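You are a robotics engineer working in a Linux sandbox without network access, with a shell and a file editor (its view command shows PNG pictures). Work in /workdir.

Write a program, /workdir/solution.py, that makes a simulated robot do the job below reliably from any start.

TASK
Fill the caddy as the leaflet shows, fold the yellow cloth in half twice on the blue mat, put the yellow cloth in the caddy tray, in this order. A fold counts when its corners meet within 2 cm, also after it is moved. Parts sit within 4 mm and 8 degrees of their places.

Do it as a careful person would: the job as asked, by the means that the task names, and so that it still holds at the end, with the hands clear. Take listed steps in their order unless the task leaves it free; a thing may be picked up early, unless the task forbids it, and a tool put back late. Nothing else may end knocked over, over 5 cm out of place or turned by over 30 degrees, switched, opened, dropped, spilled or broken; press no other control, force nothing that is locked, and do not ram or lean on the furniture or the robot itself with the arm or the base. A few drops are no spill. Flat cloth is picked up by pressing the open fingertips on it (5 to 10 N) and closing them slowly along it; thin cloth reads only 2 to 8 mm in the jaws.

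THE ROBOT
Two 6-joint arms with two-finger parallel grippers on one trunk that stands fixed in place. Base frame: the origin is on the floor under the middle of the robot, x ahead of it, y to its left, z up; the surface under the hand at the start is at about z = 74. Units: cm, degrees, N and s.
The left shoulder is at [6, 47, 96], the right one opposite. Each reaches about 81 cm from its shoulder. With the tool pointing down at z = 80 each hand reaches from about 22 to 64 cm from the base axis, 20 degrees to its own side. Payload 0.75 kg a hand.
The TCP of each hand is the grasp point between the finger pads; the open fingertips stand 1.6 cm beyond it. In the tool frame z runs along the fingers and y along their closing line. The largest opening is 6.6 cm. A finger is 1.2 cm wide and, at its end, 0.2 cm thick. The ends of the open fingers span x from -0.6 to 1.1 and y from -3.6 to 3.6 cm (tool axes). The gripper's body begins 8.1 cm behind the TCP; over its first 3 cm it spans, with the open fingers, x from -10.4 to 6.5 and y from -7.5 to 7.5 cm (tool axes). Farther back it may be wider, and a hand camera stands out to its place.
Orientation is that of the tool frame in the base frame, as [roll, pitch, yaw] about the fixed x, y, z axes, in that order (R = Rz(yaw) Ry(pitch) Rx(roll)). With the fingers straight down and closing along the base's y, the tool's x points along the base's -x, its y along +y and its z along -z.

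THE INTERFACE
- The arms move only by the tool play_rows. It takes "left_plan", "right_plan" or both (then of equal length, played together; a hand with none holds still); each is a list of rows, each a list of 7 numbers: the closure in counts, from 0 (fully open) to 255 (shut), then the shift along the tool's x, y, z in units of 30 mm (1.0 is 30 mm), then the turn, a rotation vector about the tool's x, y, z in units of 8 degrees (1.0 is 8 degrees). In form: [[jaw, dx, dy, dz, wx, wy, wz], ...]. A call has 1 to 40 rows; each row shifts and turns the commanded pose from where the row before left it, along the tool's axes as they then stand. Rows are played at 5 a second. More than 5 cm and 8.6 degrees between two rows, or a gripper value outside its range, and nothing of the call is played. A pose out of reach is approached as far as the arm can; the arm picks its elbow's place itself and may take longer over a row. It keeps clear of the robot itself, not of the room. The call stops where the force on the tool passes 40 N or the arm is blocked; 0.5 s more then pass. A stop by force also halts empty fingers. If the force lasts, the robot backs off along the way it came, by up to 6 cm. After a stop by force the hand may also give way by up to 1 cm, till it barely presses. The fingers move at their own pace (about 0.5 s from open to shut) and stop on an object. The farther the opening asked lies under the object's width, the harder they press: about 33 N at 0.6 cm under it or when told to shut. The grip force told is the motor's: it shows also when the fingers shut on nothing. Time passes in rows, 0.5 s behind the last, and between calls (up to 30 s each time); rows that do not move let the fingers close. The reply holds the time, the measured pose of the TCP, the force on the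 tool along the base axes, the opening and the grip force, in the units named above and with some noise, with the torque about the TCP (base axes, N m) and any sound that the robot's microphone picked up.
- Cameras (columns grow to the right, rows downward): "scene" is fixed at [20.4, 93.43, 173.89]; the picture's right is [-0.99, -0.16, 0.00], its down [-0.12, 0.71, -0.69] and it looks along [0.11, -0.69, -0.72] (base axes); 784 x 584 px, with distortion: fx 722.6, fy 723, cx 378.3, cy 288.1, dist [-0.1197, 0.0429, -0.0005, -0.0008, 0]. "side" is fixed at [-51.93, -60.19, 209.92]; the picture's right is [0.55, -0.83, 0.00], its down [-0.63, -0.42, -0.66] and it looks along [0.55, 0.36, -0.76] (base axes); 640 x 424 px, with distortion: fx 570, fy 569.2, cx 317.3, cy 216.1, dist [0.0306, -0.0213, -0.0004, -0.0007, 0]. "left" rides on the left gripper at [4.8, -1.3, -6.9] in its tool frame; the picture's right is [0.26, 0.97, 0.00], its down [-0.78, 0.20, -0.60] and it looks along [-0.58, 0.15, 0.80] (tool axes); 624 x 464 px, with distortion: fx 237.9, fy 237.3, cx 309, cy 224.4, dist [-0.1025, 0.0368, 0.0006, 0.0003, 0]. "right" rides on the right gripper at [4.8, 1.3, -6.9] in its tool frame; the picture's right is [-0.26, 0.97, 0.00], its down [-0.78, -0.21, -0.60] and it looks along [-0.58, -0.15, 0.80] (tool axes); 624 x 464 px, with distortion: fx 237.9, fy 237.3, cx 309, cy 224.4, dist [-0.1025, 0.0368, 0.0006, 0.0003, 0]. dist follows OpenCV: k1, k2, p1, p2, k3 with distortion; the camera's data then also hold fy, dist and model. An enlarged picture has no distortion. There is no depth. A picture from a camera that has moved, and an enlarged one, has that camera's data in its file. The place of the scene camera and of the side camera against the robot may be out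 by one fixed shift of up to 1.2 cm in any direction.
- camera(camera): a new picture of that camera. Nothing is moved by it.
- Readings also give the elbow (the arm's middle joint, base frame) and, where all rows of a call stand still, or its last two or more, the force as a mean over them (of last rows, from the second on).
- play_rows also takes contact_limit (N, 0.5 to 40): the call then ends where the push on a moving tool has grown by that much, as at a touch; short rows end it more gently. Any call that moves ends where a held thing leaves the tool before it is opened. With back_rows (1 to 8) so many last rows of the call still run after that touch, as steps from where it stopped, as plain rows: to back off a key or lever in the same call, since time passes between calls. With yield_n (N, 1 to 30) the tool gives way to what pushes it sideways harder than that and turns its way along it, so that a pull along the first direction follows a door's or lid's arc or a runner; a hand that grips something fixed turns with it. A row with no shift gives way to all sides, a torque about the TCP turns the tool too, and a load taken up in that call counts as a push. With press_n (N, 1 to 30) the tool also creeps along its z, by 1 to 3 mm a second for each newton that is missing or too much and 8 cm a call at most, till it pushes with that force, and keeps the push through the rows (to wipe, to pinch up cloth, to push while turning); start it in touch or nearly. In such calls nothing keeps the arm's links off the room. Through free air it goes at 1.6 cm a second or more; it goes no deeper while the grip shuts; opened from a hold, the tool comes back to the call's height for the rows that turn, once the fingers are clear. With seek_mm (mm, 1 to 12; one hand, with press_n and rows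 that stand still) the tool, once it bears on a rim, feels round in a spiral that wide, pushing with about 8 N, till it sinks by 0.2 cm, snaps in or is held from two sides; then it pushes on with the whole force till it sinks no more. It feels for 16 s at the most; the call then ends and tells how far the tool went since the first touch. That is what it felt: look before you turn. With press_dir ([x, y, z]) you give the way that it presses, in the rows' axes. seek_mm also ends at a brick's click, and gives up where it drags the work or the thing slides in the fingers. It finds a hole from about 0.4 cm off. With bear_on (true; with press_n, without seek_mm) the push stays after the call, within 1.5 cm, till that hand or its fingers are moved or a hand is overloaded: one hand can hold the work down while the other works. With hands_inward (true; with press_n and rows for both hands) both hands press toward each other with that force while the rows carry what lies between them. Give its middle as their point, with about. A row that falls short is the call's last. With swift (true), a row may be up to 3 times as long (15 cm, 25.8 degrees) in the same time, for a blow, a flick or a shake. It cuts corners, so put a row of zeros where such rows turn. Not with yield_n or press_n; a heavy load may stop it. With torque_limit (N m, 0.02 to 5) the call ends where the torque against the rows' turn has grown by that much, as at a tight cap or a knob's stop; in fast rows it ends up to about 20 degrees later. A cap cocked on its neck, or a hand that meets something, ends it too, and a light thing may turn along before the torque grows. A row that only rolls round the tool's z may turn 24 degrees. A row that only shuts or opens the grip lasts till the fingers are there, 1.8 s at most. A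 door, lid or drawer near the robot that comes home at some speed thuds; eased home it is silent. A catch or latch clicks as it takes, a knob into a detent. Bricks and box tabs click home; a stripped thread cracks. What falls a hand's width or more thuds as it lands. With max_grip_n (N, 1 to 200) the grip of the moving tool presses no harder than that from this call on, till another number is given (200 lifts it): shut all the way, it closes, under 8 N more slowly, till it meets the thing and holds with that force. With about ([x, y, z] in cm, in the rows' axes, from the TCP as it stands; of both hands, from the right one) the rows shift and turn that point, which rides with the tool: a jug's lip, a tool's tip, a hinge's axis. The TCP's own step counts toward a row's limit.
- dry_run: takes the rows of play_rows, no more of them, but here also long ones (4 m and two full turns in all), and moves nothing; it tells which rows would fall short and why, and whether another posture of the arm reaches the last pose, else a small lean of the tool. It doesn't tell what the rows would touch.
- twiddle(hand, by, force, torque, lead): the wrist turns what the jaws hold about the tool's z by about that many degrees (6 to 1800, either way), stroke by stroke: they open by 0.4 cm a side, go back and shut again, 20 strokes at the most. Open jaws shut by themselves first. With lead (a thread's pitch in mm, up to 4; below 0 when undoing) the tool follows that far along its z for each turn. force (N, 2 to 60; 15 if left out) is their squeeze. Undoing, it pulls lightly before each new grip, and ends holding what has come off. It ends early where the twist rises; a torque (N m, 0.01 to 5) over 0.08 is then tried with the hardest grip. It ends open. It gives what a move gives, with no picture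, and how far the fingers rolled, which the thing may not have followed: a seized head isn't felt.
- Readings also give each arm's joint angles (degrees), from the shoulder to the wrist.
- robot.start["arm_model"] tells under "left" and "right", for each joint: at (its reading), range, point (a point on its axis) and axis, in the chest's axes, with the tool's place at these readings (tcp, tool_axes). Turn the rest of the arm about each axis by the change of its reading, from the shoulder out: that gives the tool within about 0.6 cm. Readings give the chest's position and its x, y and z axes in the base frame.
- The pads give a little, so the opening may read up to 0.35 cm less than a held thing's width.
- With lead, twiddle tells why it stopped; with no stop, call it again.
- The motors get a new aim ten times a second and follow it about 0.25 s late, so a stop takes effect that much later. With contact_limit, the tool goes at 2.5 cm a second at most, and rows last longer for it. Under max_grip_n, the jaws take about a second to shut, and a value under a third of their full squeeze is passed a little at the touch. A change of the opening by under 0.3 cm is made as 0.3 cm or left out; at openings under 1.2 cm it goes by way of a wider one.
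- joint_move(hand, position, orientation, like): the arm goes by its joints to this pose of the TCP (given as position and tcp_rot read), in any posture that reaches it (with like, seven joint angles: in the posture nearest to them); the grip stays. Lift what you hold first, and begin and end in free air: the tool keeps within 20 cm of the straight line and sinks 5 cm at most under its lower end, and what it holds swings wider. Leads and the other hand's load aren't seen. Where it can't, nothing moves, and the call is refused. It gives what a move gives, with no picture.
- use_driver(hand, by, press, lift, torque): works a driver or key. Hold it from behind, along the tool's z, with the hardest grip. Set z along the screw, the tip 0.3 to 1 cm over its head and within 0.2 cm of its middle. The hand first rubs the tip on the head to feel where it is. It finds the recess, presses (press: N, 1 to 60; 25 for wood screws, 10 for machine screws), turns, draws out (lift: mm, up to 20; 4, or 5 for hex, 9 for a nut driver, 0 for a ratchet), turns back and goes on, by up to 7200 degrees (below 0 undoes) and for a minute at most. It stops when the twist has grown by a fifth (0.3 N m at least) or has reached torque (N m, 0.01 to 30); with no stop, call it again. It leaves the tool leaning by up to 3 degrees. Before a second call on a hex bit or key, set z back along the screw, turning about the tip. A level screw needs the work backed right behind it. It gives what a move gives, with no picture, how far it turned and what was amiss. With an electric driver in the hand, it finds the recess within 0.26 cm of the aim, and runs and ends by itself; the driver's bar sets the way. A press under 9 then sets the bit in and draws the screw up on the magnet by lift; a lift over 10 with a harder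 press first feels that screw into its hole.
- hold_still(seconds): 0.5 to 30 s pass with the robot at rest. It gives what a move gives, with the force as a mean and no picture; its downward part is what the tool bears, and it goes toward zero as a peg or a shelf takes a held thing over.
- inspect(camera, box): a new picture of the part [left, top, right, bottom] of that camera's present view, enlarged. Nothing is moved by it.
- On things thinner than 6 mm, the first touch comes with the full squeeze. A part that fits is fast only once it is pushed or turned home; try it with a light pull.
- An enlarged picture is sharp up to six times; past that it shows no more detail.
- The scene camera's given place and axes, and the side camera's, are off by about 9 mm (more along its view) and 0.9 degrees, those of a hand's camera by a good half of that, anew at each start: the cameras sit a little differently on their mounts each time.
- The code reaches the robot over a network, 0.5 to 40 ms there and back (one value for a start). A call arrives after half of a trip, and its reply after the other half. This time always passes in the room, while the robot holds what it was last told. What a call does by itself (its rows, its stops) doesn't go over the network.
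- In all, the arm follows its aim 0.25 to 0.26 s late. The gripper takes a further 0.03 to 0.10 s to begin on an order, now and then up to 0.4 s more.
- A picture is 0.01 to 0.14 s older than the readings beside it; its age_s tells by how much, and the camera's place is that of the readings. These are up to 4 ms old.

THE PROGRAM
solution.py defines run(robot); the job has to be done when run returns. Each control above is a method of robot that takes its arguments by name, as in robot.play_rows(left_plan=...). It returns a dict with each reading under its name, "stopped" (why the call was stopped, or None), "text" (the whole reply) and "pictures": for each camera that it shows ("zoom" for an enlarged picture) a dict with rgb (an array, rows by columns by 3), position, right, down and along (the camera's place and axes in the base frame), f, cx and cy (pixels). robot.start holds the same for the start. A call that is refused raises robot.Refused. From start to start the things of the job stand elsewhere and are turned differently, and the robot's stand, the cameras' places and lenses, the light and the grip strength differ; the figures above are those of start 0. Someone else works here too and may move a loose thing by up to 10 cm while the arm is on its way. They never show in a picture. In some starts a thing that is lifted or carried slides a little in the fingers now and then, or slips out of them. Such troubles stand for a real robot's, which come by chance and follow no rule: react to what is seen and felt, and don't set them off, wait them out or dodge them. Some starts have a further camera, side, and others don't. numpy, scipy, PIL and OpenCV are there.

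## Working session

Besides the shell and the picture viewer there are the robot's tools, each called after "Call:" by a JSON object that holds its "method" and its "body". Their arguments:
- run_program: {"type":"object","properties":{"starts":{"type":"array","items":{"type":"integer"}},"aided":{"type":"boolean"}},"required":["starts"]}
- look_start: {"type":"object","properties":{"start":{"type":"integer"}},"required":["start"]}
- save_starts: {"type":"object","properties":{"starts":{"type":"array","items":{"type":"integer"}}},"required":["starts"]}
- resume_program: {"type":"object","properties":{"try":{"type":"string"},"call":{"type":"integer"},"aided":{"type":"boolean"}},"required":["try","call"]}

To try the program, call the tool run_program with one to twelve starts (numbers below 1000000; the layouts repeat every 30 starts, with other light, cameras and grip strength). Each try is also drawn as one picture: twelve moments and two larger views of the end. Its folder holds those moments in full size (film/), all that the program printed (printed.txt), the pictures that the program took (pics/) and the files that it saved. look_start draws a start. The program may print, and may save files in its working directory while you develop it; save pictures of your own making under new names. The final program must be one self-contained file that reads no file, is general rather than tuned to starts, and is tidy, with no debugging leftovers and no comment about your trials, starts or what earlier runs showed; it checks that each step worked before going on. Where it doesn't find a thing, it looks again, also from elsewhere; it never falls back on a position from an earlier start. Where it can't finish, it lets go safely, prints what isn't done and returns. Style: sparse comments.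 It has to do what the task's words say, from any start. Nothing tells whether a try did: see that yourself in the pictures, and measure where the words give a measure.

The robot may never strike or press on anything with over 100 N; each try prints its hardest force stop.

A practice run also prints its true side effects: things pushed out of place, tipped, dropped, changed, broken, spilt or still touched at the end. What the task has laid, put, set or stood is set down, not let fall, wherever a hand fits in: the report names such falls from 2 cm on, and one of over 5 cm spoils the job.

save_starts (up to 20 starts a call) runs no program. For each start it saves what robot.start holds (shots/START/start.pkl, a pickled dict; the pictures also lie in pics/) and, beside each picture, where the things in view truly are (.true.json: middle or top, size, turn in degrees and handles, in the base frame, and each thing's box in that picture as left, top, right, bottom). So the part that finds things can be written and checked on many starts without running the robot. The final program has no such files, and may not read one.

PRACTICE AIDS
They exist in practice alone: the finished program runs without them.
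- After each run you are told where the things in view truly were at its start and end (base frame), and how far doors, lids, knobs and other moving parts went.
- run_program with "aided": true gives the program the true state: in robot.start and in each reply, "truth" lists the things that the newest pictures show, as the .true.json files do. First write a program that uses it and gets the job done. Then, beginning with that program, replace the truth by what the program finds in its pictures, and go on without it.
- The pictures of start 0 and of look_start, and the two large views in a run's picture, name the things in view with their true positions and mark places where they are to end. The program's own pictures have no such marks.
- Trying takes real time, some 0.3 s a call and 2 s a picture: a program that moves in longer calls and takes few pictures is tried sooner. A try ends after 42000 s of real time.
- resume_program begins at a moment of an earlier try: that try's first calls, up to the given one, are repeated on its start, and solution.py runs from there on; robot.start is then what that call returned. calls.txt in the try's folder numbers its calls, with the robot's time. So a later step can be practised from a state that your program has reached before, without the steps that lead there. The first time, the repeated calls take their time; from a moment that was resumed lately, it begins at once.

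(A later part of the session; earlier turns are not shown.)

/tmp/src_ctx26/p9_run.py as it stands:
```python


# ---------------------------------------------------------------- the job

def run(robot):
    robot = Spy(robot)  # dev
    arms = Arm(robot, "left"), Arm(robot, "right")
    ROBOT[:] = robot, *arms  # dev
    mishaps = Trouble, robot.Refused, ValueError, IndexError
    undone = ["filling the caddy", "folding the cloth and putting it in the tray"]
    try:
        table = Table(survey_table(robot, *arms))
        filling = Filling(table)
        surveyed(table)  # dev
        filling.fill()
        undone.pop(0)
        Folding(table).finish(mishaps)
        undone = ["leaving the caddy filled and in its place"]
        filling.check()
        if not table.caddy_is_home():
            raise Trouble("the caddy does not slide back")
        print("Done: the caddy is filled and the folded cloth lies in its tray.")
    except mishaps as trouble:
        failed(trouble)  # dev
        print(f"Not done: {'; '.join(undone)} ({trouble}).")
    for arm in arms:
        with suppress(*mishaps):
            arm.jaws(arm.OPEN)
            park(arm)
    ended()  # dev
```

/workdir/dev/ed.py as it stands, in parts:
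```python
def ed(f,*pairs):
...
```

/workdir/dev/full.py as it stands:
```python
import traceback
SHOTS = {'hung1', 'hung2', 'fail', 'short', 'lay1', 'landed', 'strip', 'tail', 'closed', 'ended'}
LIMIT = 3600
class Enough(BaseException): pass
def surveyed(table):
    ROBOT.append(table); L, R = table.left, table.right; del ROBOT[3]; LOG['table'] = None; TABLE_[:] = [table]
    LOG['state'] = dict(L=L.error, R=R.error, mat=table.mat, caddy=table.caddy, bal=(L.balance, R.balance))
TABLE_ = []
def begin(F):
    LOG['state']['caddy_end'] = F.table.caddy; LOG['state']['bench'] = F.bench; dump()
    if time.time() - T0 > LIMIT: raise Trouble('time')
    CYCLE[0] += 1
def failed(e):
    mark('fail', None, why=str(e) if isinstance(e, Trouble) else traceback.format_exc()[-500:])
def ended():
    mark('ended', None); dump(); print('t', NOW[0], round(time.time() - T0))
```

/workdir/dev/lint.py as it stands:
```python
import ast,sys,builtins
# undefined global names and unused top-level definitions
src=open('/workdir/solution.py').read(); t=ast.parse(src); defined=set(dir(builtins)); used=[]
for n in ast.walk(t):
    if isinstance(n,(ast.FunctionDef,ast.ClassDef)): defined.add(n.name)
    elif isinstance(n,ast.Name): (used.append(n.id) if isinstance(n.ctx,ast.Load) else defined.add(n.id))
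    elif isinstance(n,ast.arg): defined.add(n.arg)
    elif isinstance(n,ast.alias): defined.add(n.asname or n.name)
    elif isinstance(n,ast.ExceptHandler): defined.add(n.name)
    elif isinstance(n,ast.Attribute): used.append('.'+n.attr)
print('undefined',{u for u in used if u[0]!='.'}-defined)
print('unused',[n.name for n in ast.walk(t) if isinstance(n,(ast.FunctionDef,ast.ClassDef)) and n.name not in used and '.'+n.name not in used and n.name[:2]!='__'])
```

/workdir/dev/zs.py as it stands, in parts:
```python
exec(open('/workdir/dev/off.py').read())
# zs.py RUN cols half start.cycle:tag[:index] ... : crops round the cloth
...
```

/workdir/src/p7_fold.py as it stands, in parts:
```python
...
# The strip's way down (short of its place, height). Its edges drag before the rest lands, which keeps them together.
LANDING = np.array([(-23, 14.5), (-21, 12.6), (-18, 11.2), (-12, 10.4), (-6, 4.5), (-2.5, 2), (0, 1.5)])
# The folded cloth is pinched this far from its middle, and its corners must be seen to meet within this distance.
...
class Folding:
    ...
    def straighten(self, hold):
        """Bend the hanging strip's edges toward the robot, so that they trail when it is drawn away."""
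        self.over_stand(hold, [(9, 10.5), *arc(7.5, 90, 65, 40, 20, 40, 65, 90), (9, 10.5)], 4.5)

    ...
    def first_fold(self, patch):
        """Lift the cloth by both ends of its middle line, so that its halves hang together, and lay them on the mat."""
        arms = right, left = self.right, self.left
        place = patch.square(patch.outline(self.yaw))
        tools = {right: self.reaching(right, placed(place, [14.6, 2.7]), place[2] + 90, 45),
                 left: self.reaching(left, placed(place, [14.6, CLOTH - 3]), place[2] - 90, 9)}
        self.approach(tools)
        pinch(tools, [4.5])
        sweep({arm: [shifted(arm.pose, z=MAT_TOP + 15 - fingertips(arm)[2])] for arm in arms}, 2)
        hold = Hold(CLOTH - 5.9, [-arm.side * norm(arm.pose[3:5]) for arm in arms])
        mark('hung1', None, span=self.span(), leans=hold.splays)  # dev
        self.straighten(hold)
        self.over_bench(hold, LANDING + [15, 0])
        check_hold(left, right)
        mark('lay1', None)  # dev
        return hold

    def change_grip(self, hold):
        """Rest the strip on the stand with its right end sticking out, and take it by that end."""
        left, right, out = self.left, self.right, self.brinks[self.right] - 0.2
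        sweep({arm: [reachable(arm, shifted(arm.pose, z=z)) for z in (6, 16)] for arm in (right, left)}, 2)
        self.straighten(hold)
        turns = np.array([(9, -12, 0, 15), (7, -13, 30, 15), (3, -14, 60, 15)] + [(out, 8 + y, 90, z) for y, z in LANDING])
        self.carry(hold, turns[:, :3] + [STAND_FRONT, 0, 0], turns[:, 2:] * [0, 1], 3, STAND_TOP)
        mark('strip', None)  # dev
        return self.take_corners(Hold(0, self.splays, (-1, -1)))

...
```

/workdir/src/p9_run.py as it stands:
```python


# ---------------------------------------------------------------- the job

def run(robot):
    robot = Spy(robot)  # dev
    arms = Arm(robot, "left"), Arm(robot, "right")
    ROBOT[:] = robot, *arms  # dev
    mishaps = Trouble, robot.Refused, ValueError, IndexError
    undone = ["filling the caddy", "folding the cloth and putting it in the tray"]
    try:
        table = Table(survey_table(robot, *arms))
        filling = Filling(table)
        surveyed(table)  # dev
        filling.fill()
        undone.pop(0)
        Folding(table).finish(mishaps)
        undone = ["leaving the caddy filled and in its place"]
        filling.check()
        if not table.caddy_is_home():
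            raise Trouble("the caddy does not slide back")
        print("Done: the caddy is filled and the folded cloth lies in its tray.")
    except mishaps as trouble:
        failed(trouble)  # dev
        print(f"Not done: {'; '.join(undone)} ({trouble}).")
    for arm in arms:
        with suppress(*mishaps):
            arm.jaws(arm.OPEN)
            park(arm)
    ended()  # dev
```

```bash
cd /workdir && cat > /tmp/e.py <<'E'
import sys; sys.path.insert(0,'/workdir/dev')
from ed import ed
ed('src/p7_fold.py',
'[(-23, 14.5), (-21, 12.6), (-18, 11.2), (-12, 10.4),','[(-23, 15), (-22, 13.7), (-17.5, 12.1), (-12, 10.5),',
'''        self.straighten(hold)
        turns = np.array([(9, -12, 0, 15), (7, -13, 30, 15), (3, -14, 60, 15)]''','''        turns = np.array([(9, -12, 0, 15), (7, -13, 30, 16), (3, -14, 60, 16)]''',
'self.brinks[self.right] - 0.2','self.brinks[self.right] - 0.3')
ed('src/p9_run.py','ValueError, IndexError','ValueError, IndexError, TypeError, cv2.error')
E
python3 /tmp/e.py; cat src/p3_survey.py
```

```text
# ---------------------------------------------------------------- mat, caddy and calibration

Marks = namedtuple("Marks", "view thing points rays normals")


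def balance_colours(views):
    """Take the camera's colour cast from the way it shows the mat."""
    blues = np.concatenate([view.raw[view.mask("blue")] for view in views])
    if len(blues) > 8000:
        views[0].arm.balance = MAT_COLOUR / np.median(blues, 0)


def find_rectangle(views, colour, size, yaws, near=(50, 0), span=75):
    """Rough place of the rectangle of this size that has this colour inside and wood around it."""
    votes = [(view, 1.0 * view.mask(colour) - view.mask("wood")) for view in views]
    best = size.prod() / 3, None
    for yaw in yaws:
        spots = placed(np.r_[near, yaw], grid((0, 0), span, 1.0))
        vote = np.clip(sum(sample(m, v.project(at_height(spots, TABLE))) for v, m in votes), -1, 1)
        inner, outer = (cv2.boxFilter(vote, -1, tuple(int(s) + band for s in size), normalize=False)
                        for band in (0, 6))
        score = 2 * inner - outer
        if score.max() > best[0]:
            best = score.max(), np.r_[spots.reshape(-1, 2)[score.argmax()], yaw]
    return best[1]


def border(size):
    """Points round a rectangle, with their outward directions."""
    corners = size / 2 * [[-1, -1], [1, -1], [1, 1], [-1, 1]]
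    sides = [np.linspace(a, b, 42)[1:-1] for a, b in zip(corners, np.roll(corners, -1, 0))]
    return np.concatenate(sides), np.repeat([-90, 0, 90, 180], 40)


def edge_marks(view, thing, colour, place, points, outward, span):
    """Where the colour gives way to wood, sought within span pixels of these points."""
    outward, expected = heading(place[2] + outward), placed(place, points)
    pixels = view.project(expected)
    normals = unit(left_of(view.project(expected + 0.01 * at_height(left_of(outward), 0)) - pixels))
    steps = np.arange(-span - 5, span + 5.1, 0.5)
    lines = pixels[:, None] + steps[:, None] * normals[:, None]
    inside, wood = (np.roll(ndimage.uniform_filter1d(sample(view.mask(name), lines), 5), shift, 1)
                    for name, shift in ((colour, 7), ("wood", -7)))
    between = (inside * wood > 0.9) & (np.abs(steps) <= span)
    rise = np.maximum(np.gradient(sample(view.tint("orange"), lines), axis=1), 1e-3)
    peak = steps[(rise * between).argmax(1)]
    offset = np.average(steps + 0 * rise, 1, rise ** 2 * (np.abs(steps - peak[:, None]) <= 2.5))
    found = between.any(1)
    return Marks(view, thing, points[found], view.rays(pixels + offset[:, None] * normals)[found], normals[found])


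def mat_marks(view, mat, span):
    points, outward = border(MAT_SIZE)
    return edge_marks(view, "mat", "blue", mat, at_height(points, MAT_TOP), outward, span)


def silhouette(view, caddy):
    points, outward = border(CADDY_SIZE)
    faces_camera = ((view.frame[:2, 3] - placed(caddy, points)) * heading(caddy[2] + outward)).sum(1) > 0
    return at_height(points, np.where(faces_camera, TABLE, np.where(points[:, 1] > WELL_ROW - 3, RIM, WALL_TOP))), outward


def wall_marks(view, caddy, span):
    return edge_marks(view, "caddy", "dark", caddy, *silhouette(view, caddy), span)


def ring(item, count=16):
    return at_height([item.well, WELL_ROW] + (item.width / 2 + 0.3) * heading(np.arange(count) * 360 / count), RIM)


def find_caddy(view):
    """Rough place of the caddy from the row of coloured rims round its wells, or None."""
    cell = 0.2
    spots = grid(view.on_level(view.size * [0.5, 0.25], RIM), 36, cell)
    pixels, answers = view.project(at_height(spots, RIM)), []
    for item in ITEMS:
        tint = sample(view.tint(item.colour), pixels)
        offsets = np.round((ring(item)[:, :2] - [item.well, WELL_ROW]) / cell).astype(int)
        around = np.sort([np.roll(tint, -o[::-1], (0, 1)) for o in offsets], 0)[3]
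        answer = np.clip((around - cv2.dilate(tint, disc(item.width / 4 / cell)) - 4) / 20, 0, 1)
        answers.append(cv2.GaussianBlur(cv2.dilate(answer, disc(3)), (0, 0), 1.5))
    best = 2.3, None
    for yaw in np.arange(-180, 0, 1.5):
        offsets = placed(np.array([0, 0, yaw]), [[item.well, 0] for item in ITEMS]) / cell
        score = sum(np.roll(a, -np.round(o[::-1]).astype(int), (0, 1)) for a, o in zip(answers, offsets))
        if score.max() > best[0]:
            best = score.max(), np.r_[spots.reshape(-1, 2)[score.argmax()] - WELL_ROW * heading(yaw + 90), yaw]
    if best[1] is None or len(rim_marks(view, best[1], 12).points) < 2 * 4:
        return None
    return best[1]


def rim_marks(view, caddy, span, items=ITEMS):
    """Middles of the rims that show whole, sought within span pixels of where they are expected."""
    points, found = [], []
    shifts = grid((0, 0), span, span / 24).reshape(-1, 1, 2)
    for item in items:
        outline = view.project(placed(caddy, ring(item, 24)))
        if not view.shows(outline).all() or np.linalg.eigvalsh(np.cov(outline.T))[0] < 6:
            continue
        tint = view.tint(item.colour)
        hole = sample(tint, 0.4 * outline + 0.6 * outline.mean(0) + shifts).mean(1, keepdims=True)
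        contrast = sample(tint, outline + shifts) - hole
        score = np.sqrt(np.maximum(contrast, 0)).mean(1)
        best = contrast[score.argmax()]
        if best.min() > max(6, 0.3 * np.median(best)):
            shift = np.average(shifts[:, 0], 0, np.maximum(score - 0.9 * score.max(), 0))
            if np.abs(shift).max() < 0.85 * span:
                points.append([item.well, WELL_ROW, RIM])
                found.append(view.project(placed(caddy, points[-1])) + shift)
    points, found = np.reshape(points, (-1, 3)), np.reshape(found, (-1, 2))
    return Marks(view, "caddy", points.repeat(2, 0), view.rays(found).repeat(2, 0),
                 np.tile(2.5 * np.eye(2), (len(points), 1)))


def mark_misfit(points, cameras, rays, normals):
    """Distance of the marks from where they were seen, in units of about a pixel."""
    local = np.einsum("ni,nij->nj", points - cameras[:, :3, 3], cameras[:, :3, :3])
    return 240 * ((local[:, :2] / local[:, 2:] - rays[:, :2]) * normals).sum(1)


def seek_caddy(views, near):
    """Rough place of the caddy from its dark outline on the wood, in case it has been moved."""
    spots, yaws = at_height(grid(near, 13, 1.0).reshape(-1, 1, 2), 0), near[2] + np.arange(-28, 29, 2)
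    scores = np.zeros((len(yaws), len(spots)))
    for view, (row, yaw) in product(views, enumerate(yaws)):
        points, outward = silhouette(view, near)
        gap = at_height(heading(outward), 0)
        dark, wood = (sample(view.mask(colour), view.project(spots + placed(np.array([0, 0, yaw]), line[::3])))
                      for colour, line in (("dark", points - gap), ("wood", points + gap)))
        scores[row] += (dark * wood).sum(1)
    rows, columns = np.nonzero(scores >= 0.9 * scores.max())
    return at_height(spots[columns, 0], yaws[rows]).mean(0)


def track_caddy(view, caddy):
    """The caddy's place, measured anew near the given one, or None."""
    camera = view.frame
    for span in (12, 4):
        marks = wall_marks(view, caddy, span), rim_marks(view, caddy, span)
        points, rays, normals = (np.concatenate(part) for part in list(zip(*marks))[2:])
        if len(points) < 25:
            return None

        def misfit(place):
            return mark_misfit(placed(place, points), camera[None].repeat(len(points), 0), rays, normals)

        caddy, covariance = robust_fit(misfit, caddy, caddy, (1, 1, 3), 0.4)
    return caddy if np.median(np.abs(misfit(caddy))) < 1 and np.trace(covariance) < 0.1 else None


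class Survey:
    """Fits the places of mat and caddy together with the errors of both arms and their cameras."""

    # distance, spin, lean outward, lean sideways
    STANCES = ((42, 0, 0, 0), (34, 65, -5, 0), (28, 60, 25, 25), (28, -25, 15, 30), (40, 0, 50, 0),
               (28, 25, 15, -30), (28, -60, 25, -25), (34, -65, -5, 0), (26, 0, -15, 0), (26, 0, 30, 0))

    def __init__(self, arms):
        self.arms, self.views, self.marks = arms, [], []
        self.mat = self.caddy = None

    def tour(self, arm, sights):
        for index, (distance, spin, out, aside) in enumerate(self.STANCES):
            sight = sights()[index % len(sights())]
            ahead = arm.outward(sight)
            stance = facing(at_height(sight, TABLE), distance, bearing(ahead) + spin,
                            out * ahead + aside * left_of(ahead))
            stance[2] = max(stance[2], CLEAR)
            arm.move(within_reach(arm, stance), wait=1)
            self.add(look(arm))

    def add(self, view):
        self.views.append(view)
        balance_colours([seen for seen in self.views if seen.arm is view.arm])
        self.marks.append(mat_marks(view, self.mat, 35))
        self.fit()
        if self.caddy is None:
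            self.caddy = find_caddy(view)
        if self.caddy is not None:
            self.marks.append(rim_marks(view, self.caddy, 14))
            self.fit()

    def refine(self):
        self.marks = [mat_marks(view, self.mat, 4) for view in self.views]
        if self.caddy is not None:
            self.marks += [find(view, self.caddy, 5) for view in self.views for find in (rim_marks, wall_marks)]
        return self.fit()

    def fit(self):
        groups = []
        for number, arm in enumerate(self.arms):
            for thing in ("mat", "caddy"):
                marks = [m for m in self.marks if m.view.arm is arm and m.thing == thing and len(m.points)]
                if marks:
                    groups.append((number, thing, np.array([m.view.joints for m in marks]),
                                   np.array([m.view.reading for m in marks]),
                                   np.repeat(range(len(marks)), [len(m.points) for m in marks]),
                                   *(np.concatenate(part) for part in list(zip(*marks))[2:])))
        if not groups:
            return np.inf

        def misfit(x):
            places, errors = {"mat": x[:3], "caddy": x[3:6]}, x[6:].reshape(2, -1)
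            return np.concatenate([
                mark_misfit(placed(places[thing], points),
                            self.arms[number].camera(joints, readings, errors[number])[index], rays, normals)
                for number, thing, joints, readings, index, points, rays, normals in groups])

        places = np.r_[self.mat, np.zeros(3) if self.caddy is None else self.caddy]
        errors = np.concatenate([arm.error for arm in self.arms])
        x, _ = robust_fit(misfit, np.r_[places, errors], np.r_[places, 0 * errors],
                          np.r_[[10] * 6, Arm.ERROR_SPREAD, Arm.ERROR_SPREAD], 0.4)
        self.mat, self.caddy = x[:3], None if self.caddy is None else x[3:6]
        for arm, error in zip(self.arms, x[6:].reshape(2, -1)):
            arm.error = error
        return np.median(np.abs(misfit(x)))


CLEAR = TABLE + 19


def within_reach(arm, tool):
    """The pose, drawn toward the shoulder or pushed from it as far as the arm needs."""
    options = (shifted(tool, way * size * arm.outward(tool)) for size in range(60) for way in (-1, 1))
    return next((option for option in options if arm.reaches(option, 57)), tool)


def travel(arm, tool):
    """Go there over the top of everything on the table."""
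    arm.untangle()
    if arm.move(raised(arm.pose, CLEAR), raised(tool, CLEAR), tool, wait=1):
        raise Trouble(f"the {arm.name} arm was stopped on its way")


def park(arm):
    rest = pose((30, 48 * arm.side), 106, 0)
    if norm(arm.pose[:3] - rest[:3]) > 4:
        travel(arm, rest)


def survey_table(robot, left, right):
    survey = Survey((left, right))
    views = [View(arm, robot.start["pictures"][arm.name]) for arm in (left, right)]
    park(right)
    for y in (22, 42, 2):
        left.move(pose((36, y), 112, 0), wait=1)
        views.append(look(left))
        balance_colours(views[2:])
        survey.mat = find_rectangle(views, "blue", MAT_SIZE, range(-180, 0, 3))
        if survey.mat is not None:
            break
    else:
        raise Trouble("the blue mat was not found")
    survey.add(views[-1])

    def near_mat(*spots):
        return list(placed(np.r_[survey.mat[:2], wrap(survey.mat[2], 90)], spots))

    def wells():
        return [] if survey.caddy is None else [placed(survey.caddy, [0, WELL_ROW])]

    survey.tour(left, lambda: near_mat((0, -12), (-12, 12), (-12, -14), (10, -18), (10, 12)))
    park(left)
    survey.tour(right, lambda: near_mat((0, -26), (-14, -24)) + wells())
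    survey.refine()
    if survey.refine() > 1 or survey.caddy is None:
        raise Trouble("the mat and the caddy could not be measured")
    return survey
```

```bash
cd /workdir && cat dev/mf.sh && dev/mf.sh final && wc -l solution.py && grep -n "dev\b\|hook\|truth" solution.py | head; ls runs 2>/dev/null | tail -3; ls; df -h /workdir | tail -1
```

```text
#!/bin/sh
# mf.sh [extra dev files]: whole program with the hook; mf.sh final: the finished program
cd /workdir
if [ "$1" = final ]; then cat src/p*.py | grep -v '# dev$' > solution.py; else cat src/p*.py dev/hook.py dev/full.py "$@" > solution.py; fi
python3 -m py_compile solution.py; python3 dev/lint.py; wc -l solution.py
undefined set()
unused ['run']
2195 solution.py
2195 solution.py
143_start194
144_start194
145_start194
__pycache__
dev
pics
runs
shots
solution.py
src
start0
view
/dev/vda        252G   17G   65G  20% /
```

Call:
{"method": "run_program", "body": {"starts": [200,203,205,208,210,212,215,217,219,222,226,239], "aided": false}}

```text
start 200: the program ran to its end; ended at 4526 s after 2376 calls; force stops 0; side effects: none; picture: runs/146_start200/film.png
truly, at the start (base frame, cm): air duster middle [35.7, -24.6, 79.9], turned -168.0 degrees; putty pot middle [32.3, -34.0, 76.8], turned 2.0 degrees; screen spray middle [33.6, -47.2, 79.3], turned -149.0 degrees; swab tube middle [34.5, -18.5, 78.0], turned 20.0 degrees; keyboard brush middle [31.8, -42.0, 77.8], turned -128.0 degrees; yellow cloth middle [49.1, 0.5, 76.3], its own corners [[39.1, -1.0, 74.9], [44.5, -3.0, 74.3], [57.3, -6.6, 74.3], [45.6, 6.9, 75.6]], 22% lying open; blue mat top [46.2, 3.7, 74.2], turned -86.0 degrees; caddy tray top [50.5, -31.1, 74.4], turned -86.0 degrees; caddy middle [53.5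, -30.9, 75.5], turned -86.0 degrees
truly, at the end (base frame, cm): air duster middle [62.6, -22.6, 80.3], turned 147.0 degrees; putty pot middle [62.7, -28.1, 77.2], turned 67.0 degrees; screen spray middle [63.1, -32.8, 79.7], turned -36.0 degrees; swab tube middle [63.2, -37.2, 78.4], turned 65.0 degrees; keyboard brush middle [63.3, -40.9, 78.2], turned -15.0 degrees; yellow cloth middle [49.8, -32.2, 75.0], its own corners [[46.7, -22.3, 75.1], [46.6, -23.3, 74.6], [46.3, -23.1, 74.5], [46.2, -23.3, 75.0]], 25% lying open; blue mat top [46.2, 3.7, 74.2], turned -86.0 degrees; caddy tray top [49.6, -31.9, 74.4], turned -87.0 degrees; white spares box right front ear middle [33.3, 45.1, 74.1], turned to -0.0 degrees (shut 90.0, open 0.0); white spares box wall top middle [30.2, 57.3, 74.1], turned to -0.0 degrees (shut 90.0, open 0.0); white spares box inner wall middle [27.8, 57.1, 74.1], turned to 0.0 degrees (shut 90.0, open 0.0); white spares box front wall middle [32.7, 57.4, 74.1], turned to -0.0 degrees (shut 90.0, open 0.0); fan carton middle [38.5, 36.8, 75.2], turned -79.0 degrees; white spares box right side middle [43.0, 45.8, 74.1], turned to 0.0 degrees (shut 90.0, open 0.0); white spares box middle [42.2, 58.0, 74.1], turned -86.0 degrees; paste carton middle [50.4, 38.0, 75.1], turned -2.0 degrees
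truly, parts that move: white spares box right front ear turns from 90 (shut) to 0 (open) degrees: -0 at the start, -0 to -0 on the way, -0 at the end; white spares box right side turns from 90 (shut) to 0 (open) degrees: 0 at the start, 0 to 0 on the way, 0 at the end; white spares box right back ear turns from 90 (shut) to 0 (open) degrees: 0 at the start, 0 to 0 on the way, 0 at the end; white spares box right lid wing turns from 90 (shut) to 0 (open) degrees: 0 at the start, 0 to 0 on the way, 0 at the end; white spares box front wall turns from 90 (shut) to 0 (open) degrees: -0 at the start, -0 to -0 on the way, -0 at the end; white spares box wall top turns from 90 (shut) to 0 (open) degrees: -0 at the start, -0 to -0 on the way, -0 at the end; white spares box inner wall turns from 90 (shut) to 0 (open) degrees: 0 at the start, 0 to 0 on the way, 0 at the end; white spares box back wall turns from 90 (shut) to 0 (open) degrees: -0 at the start, -0 to -0 on the way, -0 at the end
Starting over with the cloth: the second fold is not even.
Starting over with the cloth: its corners do not meet.
Starting over with the cloth: the right hand does not hold the cloth.
Starting over with the cloth: the second fold is not even.
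Starting over with the cloth: its corners do not meet.
Done: the caddy is filled and the folded cloth lies in its tray.

start 203: the program ran to its end; ended at 2107 s after 1118 calls; force stops 0; side effects: none; picture: runs/146_start203/film.png
truly, at the start (base frame, cm): air duster middle [30.3, -11.2, 79.9], turned 129.0 degrees; putty pot middle [30.6, -30.8, 76.8], turned 172.0 degrees; screen spray middle [34.1, -36.9, 79.3], turned -57.0 degrees; swab tube middle [23.8, -13.3, 78.0], turned 5.0 degrees; keyboard brush middle [30.5, -21.3, 77.8], turned 1.0 degrees; yellow cloth middle [45.4, 8.2, 76.4], its own corners [[37.2, 12.5, 77.4], [40.2, 7.2, 74.3], [52.4, -0.6, 74.3], [43.5, 14.7, 74.3]], 20% lying open; blue mat top [39.5, 12.9, 74.2], turned -80.0 degrees; caddy tray top [47.4, -21.2, 74.4], turned -80.0 degrees; caddy middle [50.4, -20.7, 75.5], turned -80.0 degrees
truly, at the end (base frame, cm): air duster middle [58.5, -11.9, 80.3], turned 105.0 degrees; putty pot middle [59.4, -17.3, 77.2], turned -93.0 degrees; screen spray middle [60.1, -22.0, 79.7], turned -3.0 degrees; swab tube middle [60.8, -26.2, 78.4], turned 107.0 degrees; keyboard brush middle [61.3, -30.1, 78.2], turned 46.0 degrees; yellow cloth middle [46.3, -22.9, 75.1], its own corners [[42.4, -13.8, 74.6], [42.0, -14.0, 74.6], [41.7, -14.3, 75.0], [41.8, -14.2, 74.5]], 25% lying open; blue mat top [39.5, 12.9, 74.2], turned -80.0 degrees; caddy tray top [46.5, -22.3, 74.4], turned -82.0 degrees; fan carton middle [28.3, 45.0, 75.2], turned -73.0 degrees; white spares box right side middle [31.9, 54.4, 74.1], turned to 0.0 degrees (shut 90.0, open 0.0); paste carton middle [40.1, 47.5, 75.1], turned 4.0 degrees; white spares box right front ear middle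 [22.3, 52.8, 74.1], turned to -0.0 degrees (shut 90.0, open 0.0); white spares box right back ear middle [41.3, 56.1, 74.1], turned to 0.0 degrees (shut 90.0, open 0.0); white spares box middle [29.8, 66.6, 74.1], turned -80.0 degrees; white spares box front wall middle [20.4, 64.9, 74.1], turned to -0.0 degrees (shut 90.0, open 0.0); white spares box wall top middle [17.9, 64.5, 74.1], turned to -0.0 degrees (shut 90.0, open 0.0)
truly, parts that move: white spares box right front ear turns from 90 (shut) to 0 (open) degrees: -0 at the start, -0 to -0 on the way, -0 at the end; white spares box right side turns from 90 (shut) to 0 (open) degrees: 0 at the start, 0 to 0 on the way, 0 at the end; white spares box right lid wing turns from 90 (shut) to 0 (open) degrees: 0 at the start, 0 to 0 on the way, 0 at the end; white spares box right back ear turns from 90 (shut) to 0 (open) degrees: 0 at the start, 0 to 0 on the way, 0 at the end; white spares box front wall turns from 90 (shut) to 0 (open) degrees: -0 at the start, -0 to -0 on the way, -0 at the end; white spares box wall top turns from 90 (shut) to 0 (open) degrees: -0 at the start, -0 to -0 on the way, -0 at the end; white spares box inner wall turns from 90 (shut) to 0 (open) degrees: 0 at the start, 0 to 0 on the way, 0 at the end; white spares box back wall turns from 90 (shut) to 0 (open) degrees: -0 at the start, -0 to -0 on the way, -0 at the end
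Starting over with the cloth: its corners do not meet.
Starting over with the cloth: the strip's free end does not lie flat.
Done: the caddy is filled and the folded cloth lies in its tray.

start 205: the program ran to its end; ended at 7133 s after 3635 calls; force stops 0; side effects: none; picture: runs/146_start205/film.png
truly, at the start (base frame, cm): air duster middle [30.6, -3.7, 79.9], turned -101.0 degrees; putty pot middle [28.4, -20.5, 76.8], turned 137.0 degrees; screen spray middle [32.1, -10.4, 79.3], turned 51.0 degrees; swab tube middle [29.6, 2.0, 78.0], turned 95.0 degrees; keyboard brush middle [26.2, -9.1, 77.8], turned -59.0 degrees; yellow cloth middle [54.9, 25.1, 76.1], its own corners [[43.8, 27.1, 75.4], [48.0, 23.1, 74.3], [58.9, 15.5, 74.3], [61.8, 37.8, 74.4]], 30% lying open; blue mat top [50.3, 23.5, 74.2], turned -98.0 degrees; caddy tray top [47.4, -11.4, 74.4], turned -98.0 degrees; caddy middle [50.3, -11.8, 75.5], turned -98.0 degrees
truly, at the end (base frame, cm): air duster middle [60.7, -6.3, 80.3], turned -157.0 degrees; putty pot middle [59.8, -11.7, 77.2], turned 106.0 degrees; screen spray middle [59.0, -16.4, 79.7], turned 86.0 degrees; swab tube middle [58.2, -20.7, 78.4], turned 107.0 degrees; keyboard brush middle [57.5, -24.4, 78.2], turned -108.0 degrees; yellow cloth middle [44.8, -12.8, 75.1], its own corners [[43.9, -3.0, 74.6], [43.2, -3.1, 74.5], [42.7, -3.3, 75.0], [43.4, -3.2, 74.5]], 25% lying open; blue mat top [50.3, 23.5, 74.2], turned -98.0 degrees; caddy tray top [45.9, -12.6, 74.4], turned -100.0 degrees; fan carton middle [49.6, 57.5, 75.2], turned -91.0 degrees; blue staff t-shirt middle [38.1, -71.4, 76.4], its own corners (two of the hem, then the upper outer ends) [[38.0, -48.4, 74.2],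 [43.6, -66.6, 74.1], [43.9, -87.0, 74.1], [46.9, -56.8, 74.8]], the middle of its top edge [45.4, -86.2, 74.2], 25% lying open; white spares box right front ear middle [46.2, 66.7, 74.1], turned to -0.0 degrees (shut 90.0, open 0.0); white spares box right side middle [55.9, 65.3, 74.1], turned to 0.0 degrees (shut 90.0, open 0.0)
truly, parts that move: white spares box right front ear turns from 90 (shut) to 0 (open) degrees: -0 at the start, -0 to -0 on the way, -0 at the end; white spares box right side turns from 90 (shut) to 0 (open) degrees: 0 at the start, 0 to 0 on the way, 0 at the end; white spares box right back ear turns from 90 (shut) to 0 (open) degrees: 0 at the start, 0 to 0 on the way, 0 at the end; white spares box right lid wing turns from 90 (shut) to 0 (open) degrees: 0 at the start, 0 to 0 on the way, 0 at the end; white spares box inner wall turns from 90 (shut) to 0 (open) degrees: 0 at the start, 0 to 0 on the way, 0 at the end; white spares box wall top turns from 90 (shut) to 0 (open) degrees: -0 at the start, -0 to -0 on the way, -0 at the end; white spares box front wall turns from 90 (shut) to 0 (open) degrees: -0 at the start, -0 to -0 on the way, -0 at the end; white spares box back wall turns from 90 (shut) to 0 (open) degrees: -0 at the start, -0 to -0 on the way, -0 at the end
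Starting over with the cloth: the second fold is not even.
Starting over with the cloth: the second fold is not even.
Starting over with the cloth: its corners do not meet.
Starting over with the cloth: the strip's free end does not lie flat.
Starting over with the cloth: the strip's free end does not lie flat.
Starting over with the cloth: its corners do not meet.
Starting over with the cloth: its corners do not meet.
Starting over with the cloth: the left hand does not get hold of a corner.
Done: the caddy is filled and the folded cloth lies in its tray.

start 208: the program ran to its end; ended at 8533 s after 4470 calls; force stops 0; side effects: none; picture: runs/146_start208/film.png
truly, at the start (base frame, cm): air duster middle [40.6, 4.7, 79.9], turned 163.0 degrees; putty pot middle [31.5, -13.9, 76.8], turned 180.0 degrees; screen spray middle [37.8, -17.7, 79.3], turned 122.0 degrees; swab tube middle [35.3, 0.0, 78.0], turned -108.0 degrees; keyboard brush middle [40.1, -6.1, 77.8], turned -96.0 degrees; yellow cloth middle [61.1, 35.5, 76.1], its own corners [[50.3, 36.9, 75.3], [54.7, 33.1, 74.3], [67.8, 27.2, 74.3], [67.8, 46.5, 77.9]], 28% lying open; blue mat top [59.4, 29.1, 74.2], turned -101.0 degrees; caddy tray top [54.7, -5.7, 74.4], turned -101.0 degrees; caddy middle [57.6, -6.2, 75.5], turned -101.0 degrees
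truly, at the end (base frame, cm): air duster middle [64.8, -6.2, 80.3], turned 71.0 degrees; putty pot middle [63.7, -11.5, 77.2], turned -91.0 degrees; screen spray middle [62.7, -16.2, 79.7], turned 108.0 degrees; swab tube middle [61.8, -20.4, 78.4], turned -123.0 degrees; keyboard brush middle [61.0, -24.0, 78.2], turned -41.0 degrees; yellow cloth middle [45.2, 20.3, 73.8], its own corners [[63.3, 29.5, 74.5], [52.1, 2.5, 74.1], [32.9, 9.0, 68.4], [38.0, 37.2, 70.4]], 81% lying open; blue mat top [59.4, 29.1, 74.2], turned -101.0 degrees; caddy tray top [49.9, -11.9, 74.4], turned -102.0 degrees; blue staff t-shirt middle [42.4, -65.1, 76.4], its own corners (two of the hem, then the upper outer ends) [[43.5, -42.1, 74.2], [48.1, -60.6, 74.1], [47.4, -81.0, 74.1], [52.0, -51.0, 74.8]], the middle of its top edge [48.9, -80.3, 74.2], 25% lying open
truly, parts that move: white spares box right front ear turns from 90 (shut) to 0 (open) degrees: -0 at the start, -0 to -0 on the way, -0 at the end; white spares box right side turns from 90 (shut) to 0 (open) degrees: 0 at the start, 0 to 0 on the way, 0 at the end; white spares box right back ear turns from 90 (shut) to 0 (open) degrees: 0 at the start, 0 to 0 on the way, 0 at the end; white spares box right lid wing turns from 90 (shut) to 0 (open) degrees: 0 at the start, 0 to 0 on the way, 0 at the end; white spares box inner wall turns from 90 (shut) to 0 (open) degrees: 0 at the start, 0 to 0 on the way, 0 at the end; white spares box front wall turns from 90 (shut) to 0 (open) degrees: -0 at the start, -0 to -0 on the way, -0 at the end; white spares box back wall turns from 90 (shut) to 0 (open) degrees: -0 at the start, -0 to -0 on the way, -0 at the end
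Starting over with the cloth: the right hand does not get hold of a corner.
Starting over with the cloth: its corners do not meet.
Starting over with the cloth: the second fold is not even.
Starting over with the cloth: its corners do not meet.
Starting over with the cloth: the cloth does not lie flat.
Starting over with the cloth: a hand does not get hold of the cloth.
Starting over with the cloth: the second fold is not even.
Starting over with the cloth: the left hand does not get hold of a corner.
Starting over with the cloth: the cloth does not hang open.
Starting over with the cloth: a hand does not get hold of the cloth.
Starting over with the cloth: a hand does not get hold of the cloth.
Starting over with the cloth: its corners do not meet.
Starting over with the cloth: the left hand does not get hold of a corner.
Starting over with the cloth: a hand does not get hold of the cloth.
Not done: folding the cloth and putting it in the tray (the cloth could not be folded well enough).

start 210: the program ran to its end; ended at 2014 s after 1085 calls; force stops 0; side effects: none; picture: runs/146_start210/film.png
truly, at the start (base frame, cm): air duster middle [32.5, -5.3, 79.9], turned -26.0 degrees; putty pot middle [27.5, -19.3, 76.8], turned 145.0 degrees; screen spray middle [33.4, -12.1, 79.3], turned 169.0 degrees; swab tube middle [28.5, -10.8, 78.0], turned -97.0 degrees; keyboard brush middle [26.7, -27.7, 77.8], turned -112.0 degrees; yellow cloth middle [53.8, 16.8, 76.0], its own corners [[41.8, 19.5, 75.6], [45.9, 15.8, 74.3], [55.4, 5.0, 74.3], [58.7, 21.7, 77.6]], 29% lying open; blue mat top [50.5, 17.5, 74.2], turned -100.0 degrees; caddy tray top [46.5, -17.3, 74.4], turned -100.0 degrees; caddy middle [49.5, -17.8, 75.5], turned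 -100.0 degrees
truly, at the end (base frame, cm): air duster middle [60.2, -12.5, 80.3], turned -83.0 degrees; putty pot middle [59.1, -17.9, 77.2], turned 111.0 degrees; screen spray middle [58.1, -22.5, 79.7], turned -129.0 degrees; swab tube middle [57.1, -26.7, 78.4], turned -75.0 degrees; keyboard brush middle [56.3, -30.4, 78.2], turned -147.0 degrees; yellow cloth middle [44.9, -18.9, 75.3], its own corners [[43.3, -8.6, 74.9], [43.4, -9.7, 74.7], [43.2, -9.7, 74.6], [42.5, -9.6, 74.8]], 25% lying open; blue mat top [50.5, 17.5, 74.2], turned -100.0 degrees; caddy tray top [45.3, -18.2, 74.4], turned -102.0 degrees; fan carton middle [50.7, 51.4, 75.2], turned -93.0 degrees; blue staff t-shirt middle [35.5, -77.0, 76.4], its own corners (two of the hem, then the upper outer ends) [[36.1, -54.0, 74.2], [41.1, -72.4, 74.1], [40.9, -92.8, 74.1], [44.8, -62.7, 74.8]], the middle of its top edge [42.4, -92.1, 74.2], 25% lying open
truly, parts that move: white spares box right side turns from 90 (shut) to 0 (open) degrees: 0 at the start, 0 to 0 on the way, 0 at the end; white spares box right front ear turns from 90 (shut) to 0 (open) degrees: -0 at the start, -0 to -0 on the way, -0 at the end; white spares box right lid wing turns from 90 (shut) to 0 (open) degrees: 0 at the start, 0 to 0 on the way, 0 at the end; white spares box right back ear turns from 90 (shut) to 0 (open) degrees: 0 at the start, 0 to 0 on the way, 0 at the end; white spares box inner wall turns from 90 (shut) to 0 (open) degrees: 0 at the start, 0 to 0 on the way, 0 at the end; white spares box wall top turns from 90 (shut) to 0 (open) degrees: -0 at the start, -0 to -0 on the way, -0 at the end; white spares box front wall turns from 90 (shut) to 0 (open) degrees: -0 at the start, -0 to -0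 on the way, -0 at the end
Starting over with the cloth: its corners do not meet.
Starting over with the cloth: the left hand does not hold the cloth.
Starting over with the cloth: the second fold is not even.
Done: the caddy is filled and the folded cloth lies in its tray.

start 212: the program ran to its end; ended at 5944 s after 2990 calls; force stops 2, the hardest at 46 N; side effects: none; picture: runs/146_start212/film.png
truly, at the start (base frame, cm): air duster middle [24.9, -6.6, 79.9], turned -151.0 degrees; putty pot middle [33.7, -29.9, 76.8], turned 14.0 degrees; screen spray middle [24.2, -28.8, 79.3], turned -54.0 degrees; swab tube middle [25.6, -13.4, 78.0], turned -177.0 degrees; keyboard brush middle [22.2, -20.0, 77.8], turned 65.0 degrees; yellow cloth middle [39.4, 22.4, 76.4], its own corners [[30.4, 20.7, 75.2], [36.0, 21.0, 74.3], [47.5, 15.2, 74.3], [33.4, 29.0, 74.3]], 21% lying open; blue mat top [41.6, 21.3, 74.2], turned -94.0 degrees; caddy tray top [40.9, -13.8, 74.4], turned -94.0 degrees; caddy middle [43.9, -14.0, 75.5], turned -94.0 degrees
truly, at the end (base frame, cm): air duster middle [50.0, -7.1, 80.3], turned 155.0 degrees; putty pot middle [49.7, -12.6, 77.2], turned -7.0 degrees; screen spray middle [49.4, -17.3, 79.7], turned -25.0 degrees; swab tube middle [49.2, -21.6, 78.4], turned -146.0 degrees; keyboard brush middle [48.9, -25.3, 78.2], turned -14.0 degrees; yellow cloth middle [35.5, 9.5, 74.7], its own corners [[26.2, 5.7, 74.3], [26.0, 6.2, 75.1], [26.4, 6.0, 75.1], [28.9, 7.1, 76.0]], 27% lying open; blue mat top [41.6, 21.3, 74.2], turned -94.0 degrees; caddy tray top [36.0, -14.9, 74.4], turned -93.0 degrees; fan carton middle [38.7, 55.1, 75.2], turned -87.0 degrees; white spares box right front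 ear middle [34.7, 64.2, 74.1], turned to -0.0 degrees (shut 90.0, open 0.0); paste carton middle [50.7, 54.7, 75.1], turned -10.0 degrees; white spares box right side middle [44.5, 63.4, 74.1], turned to 0.0 degrees (shut 90.0, open 0.0); blue staff t-shirt middle [35.5, -74.2, 76.4], its own corners (two of the hem, then the upper outer ends) [[33.9, -51.2, 74.2], [40.7, -69.1, 74.1], [42.3, -89.4, 74.1], [43.4, -59.1, 74.8]], the middle of its top edge [43.7, -88.6, 74.2], 25% lying open; white spares box inner wall middle [31.0, 76.8, 74.1], turned to 0.0 degrees (shut 90.0, open 0.0); white spares box right back ear middle [54.0, 62.7, 74.1], turned to 0.0 degrees (shut 90.0, open 0.0); white spares box wall top middle [33.4, 76.6, 74.1], turned to -0.0 degrees (shut 90.0, open 0.0)
truly, parts that move: white spares box right front ear turns from 90 (shut) to 0 (open) degrees: -0 at the start, -0 to -0 on the way, -0 at the end; white spares box right side turns from 90 (shut) to 0 (open) degrees: 0 at the start, 0 to 0 on the way, 0 at the end; white spares box right lid wing turns from 90 (shut) to 0 (open) degrees: 0 at the start, 0 to 0 on the way, 0 at the end; white spares box right back ear turns from 90 (shut) to 0 (open) degrees: 0 at the start, 0 to 0 on the way, 0 at the end; white spares box inner wall turns from 90 (shut) to 0 (open) degrees: 0 at the start, 0 to 0 on the way, 0 at the end; white spares box wall top turns from 90 (shut) to 0 (open) degrees: -0 at the start, -0 to -0 on the way, -0 at the end; white spares box front wall turns from 90 (shut) to 0 (open) degrees: -0 at the start, -0 to -0 on the way, -0 at the end
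Starting over with the cloth: its corners do not meet.
Starting over with the cloth: the left hand does not hold the cloth.
Starting over with the cloth: the second fold is not even.
Starting over with the cloth: the right hand does not hold the cloth.
Starting over with the cloth: its corners do not meet.
Starting over with the cloth: its corners do not meet.
Starting over with the cloth: the strip's free end does not lie flat.
Starting over with the cloth: the strip's free end does not lie flat.
Starting over with the cloth: its corners do not meet.
Starting over with the cloth: the second fold is not even.
Starting over with the cloth: the second fold is not even.
Starting over with the cloth: its corners do not meet.
Starting over with the cloth: the right hand does not get hold of a corner.
Starting over with the cloth: its corners do not meet.
Not done: folding the cloth and putting it in the tray (the cloth could not be folded well enough).

start 215: the program ran to its end; ended at 1470 s after 808 calls; force stops 0; side effects: none; picture: runs/146_start215/film.png
truly, at the start (base frame, cm): air duster middle [41.9, -18.7, 79.9], turned 151.0 degrees; putty pot middle [44.8, -30.2, 76.8], turned 88.0 degrees; screen spray middle [46.7, -36.0, 79.3], turned 101.0 degrees; swab tube middle [39.9, -11.6, 78.0], turned -14.0 degrees; keyboard brush middle [43.5, -24.9, 77.8], turned 76.0 degrees; yellow cloth middle [49.1, 21.8, 76.3], its own corners [[38.6, 19.5, 74.9], [43.8, 17.8, 74.3], [56.6, 14.9, 74.3], [49.4, 35.7, 74.6]], 27% lying open; blue mat top [48.7, 17.0, 74.2], turned -78.0 degrees; caddy tray top [57.8, -16.9, 74.4], turned -78.0 degrees; caddy middle [60.7, -16.3, 75.5], turned -78.0 degrees
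truly, at the end (base frame, cm): air duster middle [67.5, -7.7, 80.3], turned 83.0 degrees; putty pot middle [68.3, -13.0, 77.2], turned 81.0 degrees; screen spray middle [69.1, -17.8, 79.7], turned 127.0 degrees; swab tube middle [69.7, -22.1, 78.4], turned 19.0 degrees; keyboard brush middle [70.3, -25.9, 78.2], turned 111.0 degrees; yellow cloth middle [55.5, -18.6, 75.0], its own corners [[50.9, -9.6, 74.7], [50.7, -10.2, 74.5], [50.3, -10.8, 75.1], [49.9, -10.6, 75.0]], 26% lying open; blue mat top [48.7, 17.0, 74.2], turned -78.0 degrees; caddy tray top [55.6, -18.5, 74.4], turned -81.0 degrees; fan carton middle [36.5, 48.7, 75.2], turned -71.0 degrees; white spares box right front ear middle [30.2, 56.3, 74.1], turned to -0.0 degrees (shut 90.0, open 0.0); white spares box right side middle [39.8, 58.2, 74.1], turned to 0.0 degrees (shut 90.0, open 0.0); paste carton middle [48.2, 51.6, 75.1], turned 6.0 degrees; white spares box wall top middle [25.5, 67.8, 74.1], turned to -0.0 degrees (shut 90.0, open 0.0); white spares box inner wall middle [23.1, 67.3, 74.1], turned to 0.0 degrees (shut 90.0, open 0.0); white spares box front wall middle [27.9, 68.3, 74.1], turned to -0.0 degrees (shut 90.0, open 0.0); white spares box right back ear middle [49.1, 60.2, 74.1], turned to 0.0 degrees (shut 90.0, open 0.0)
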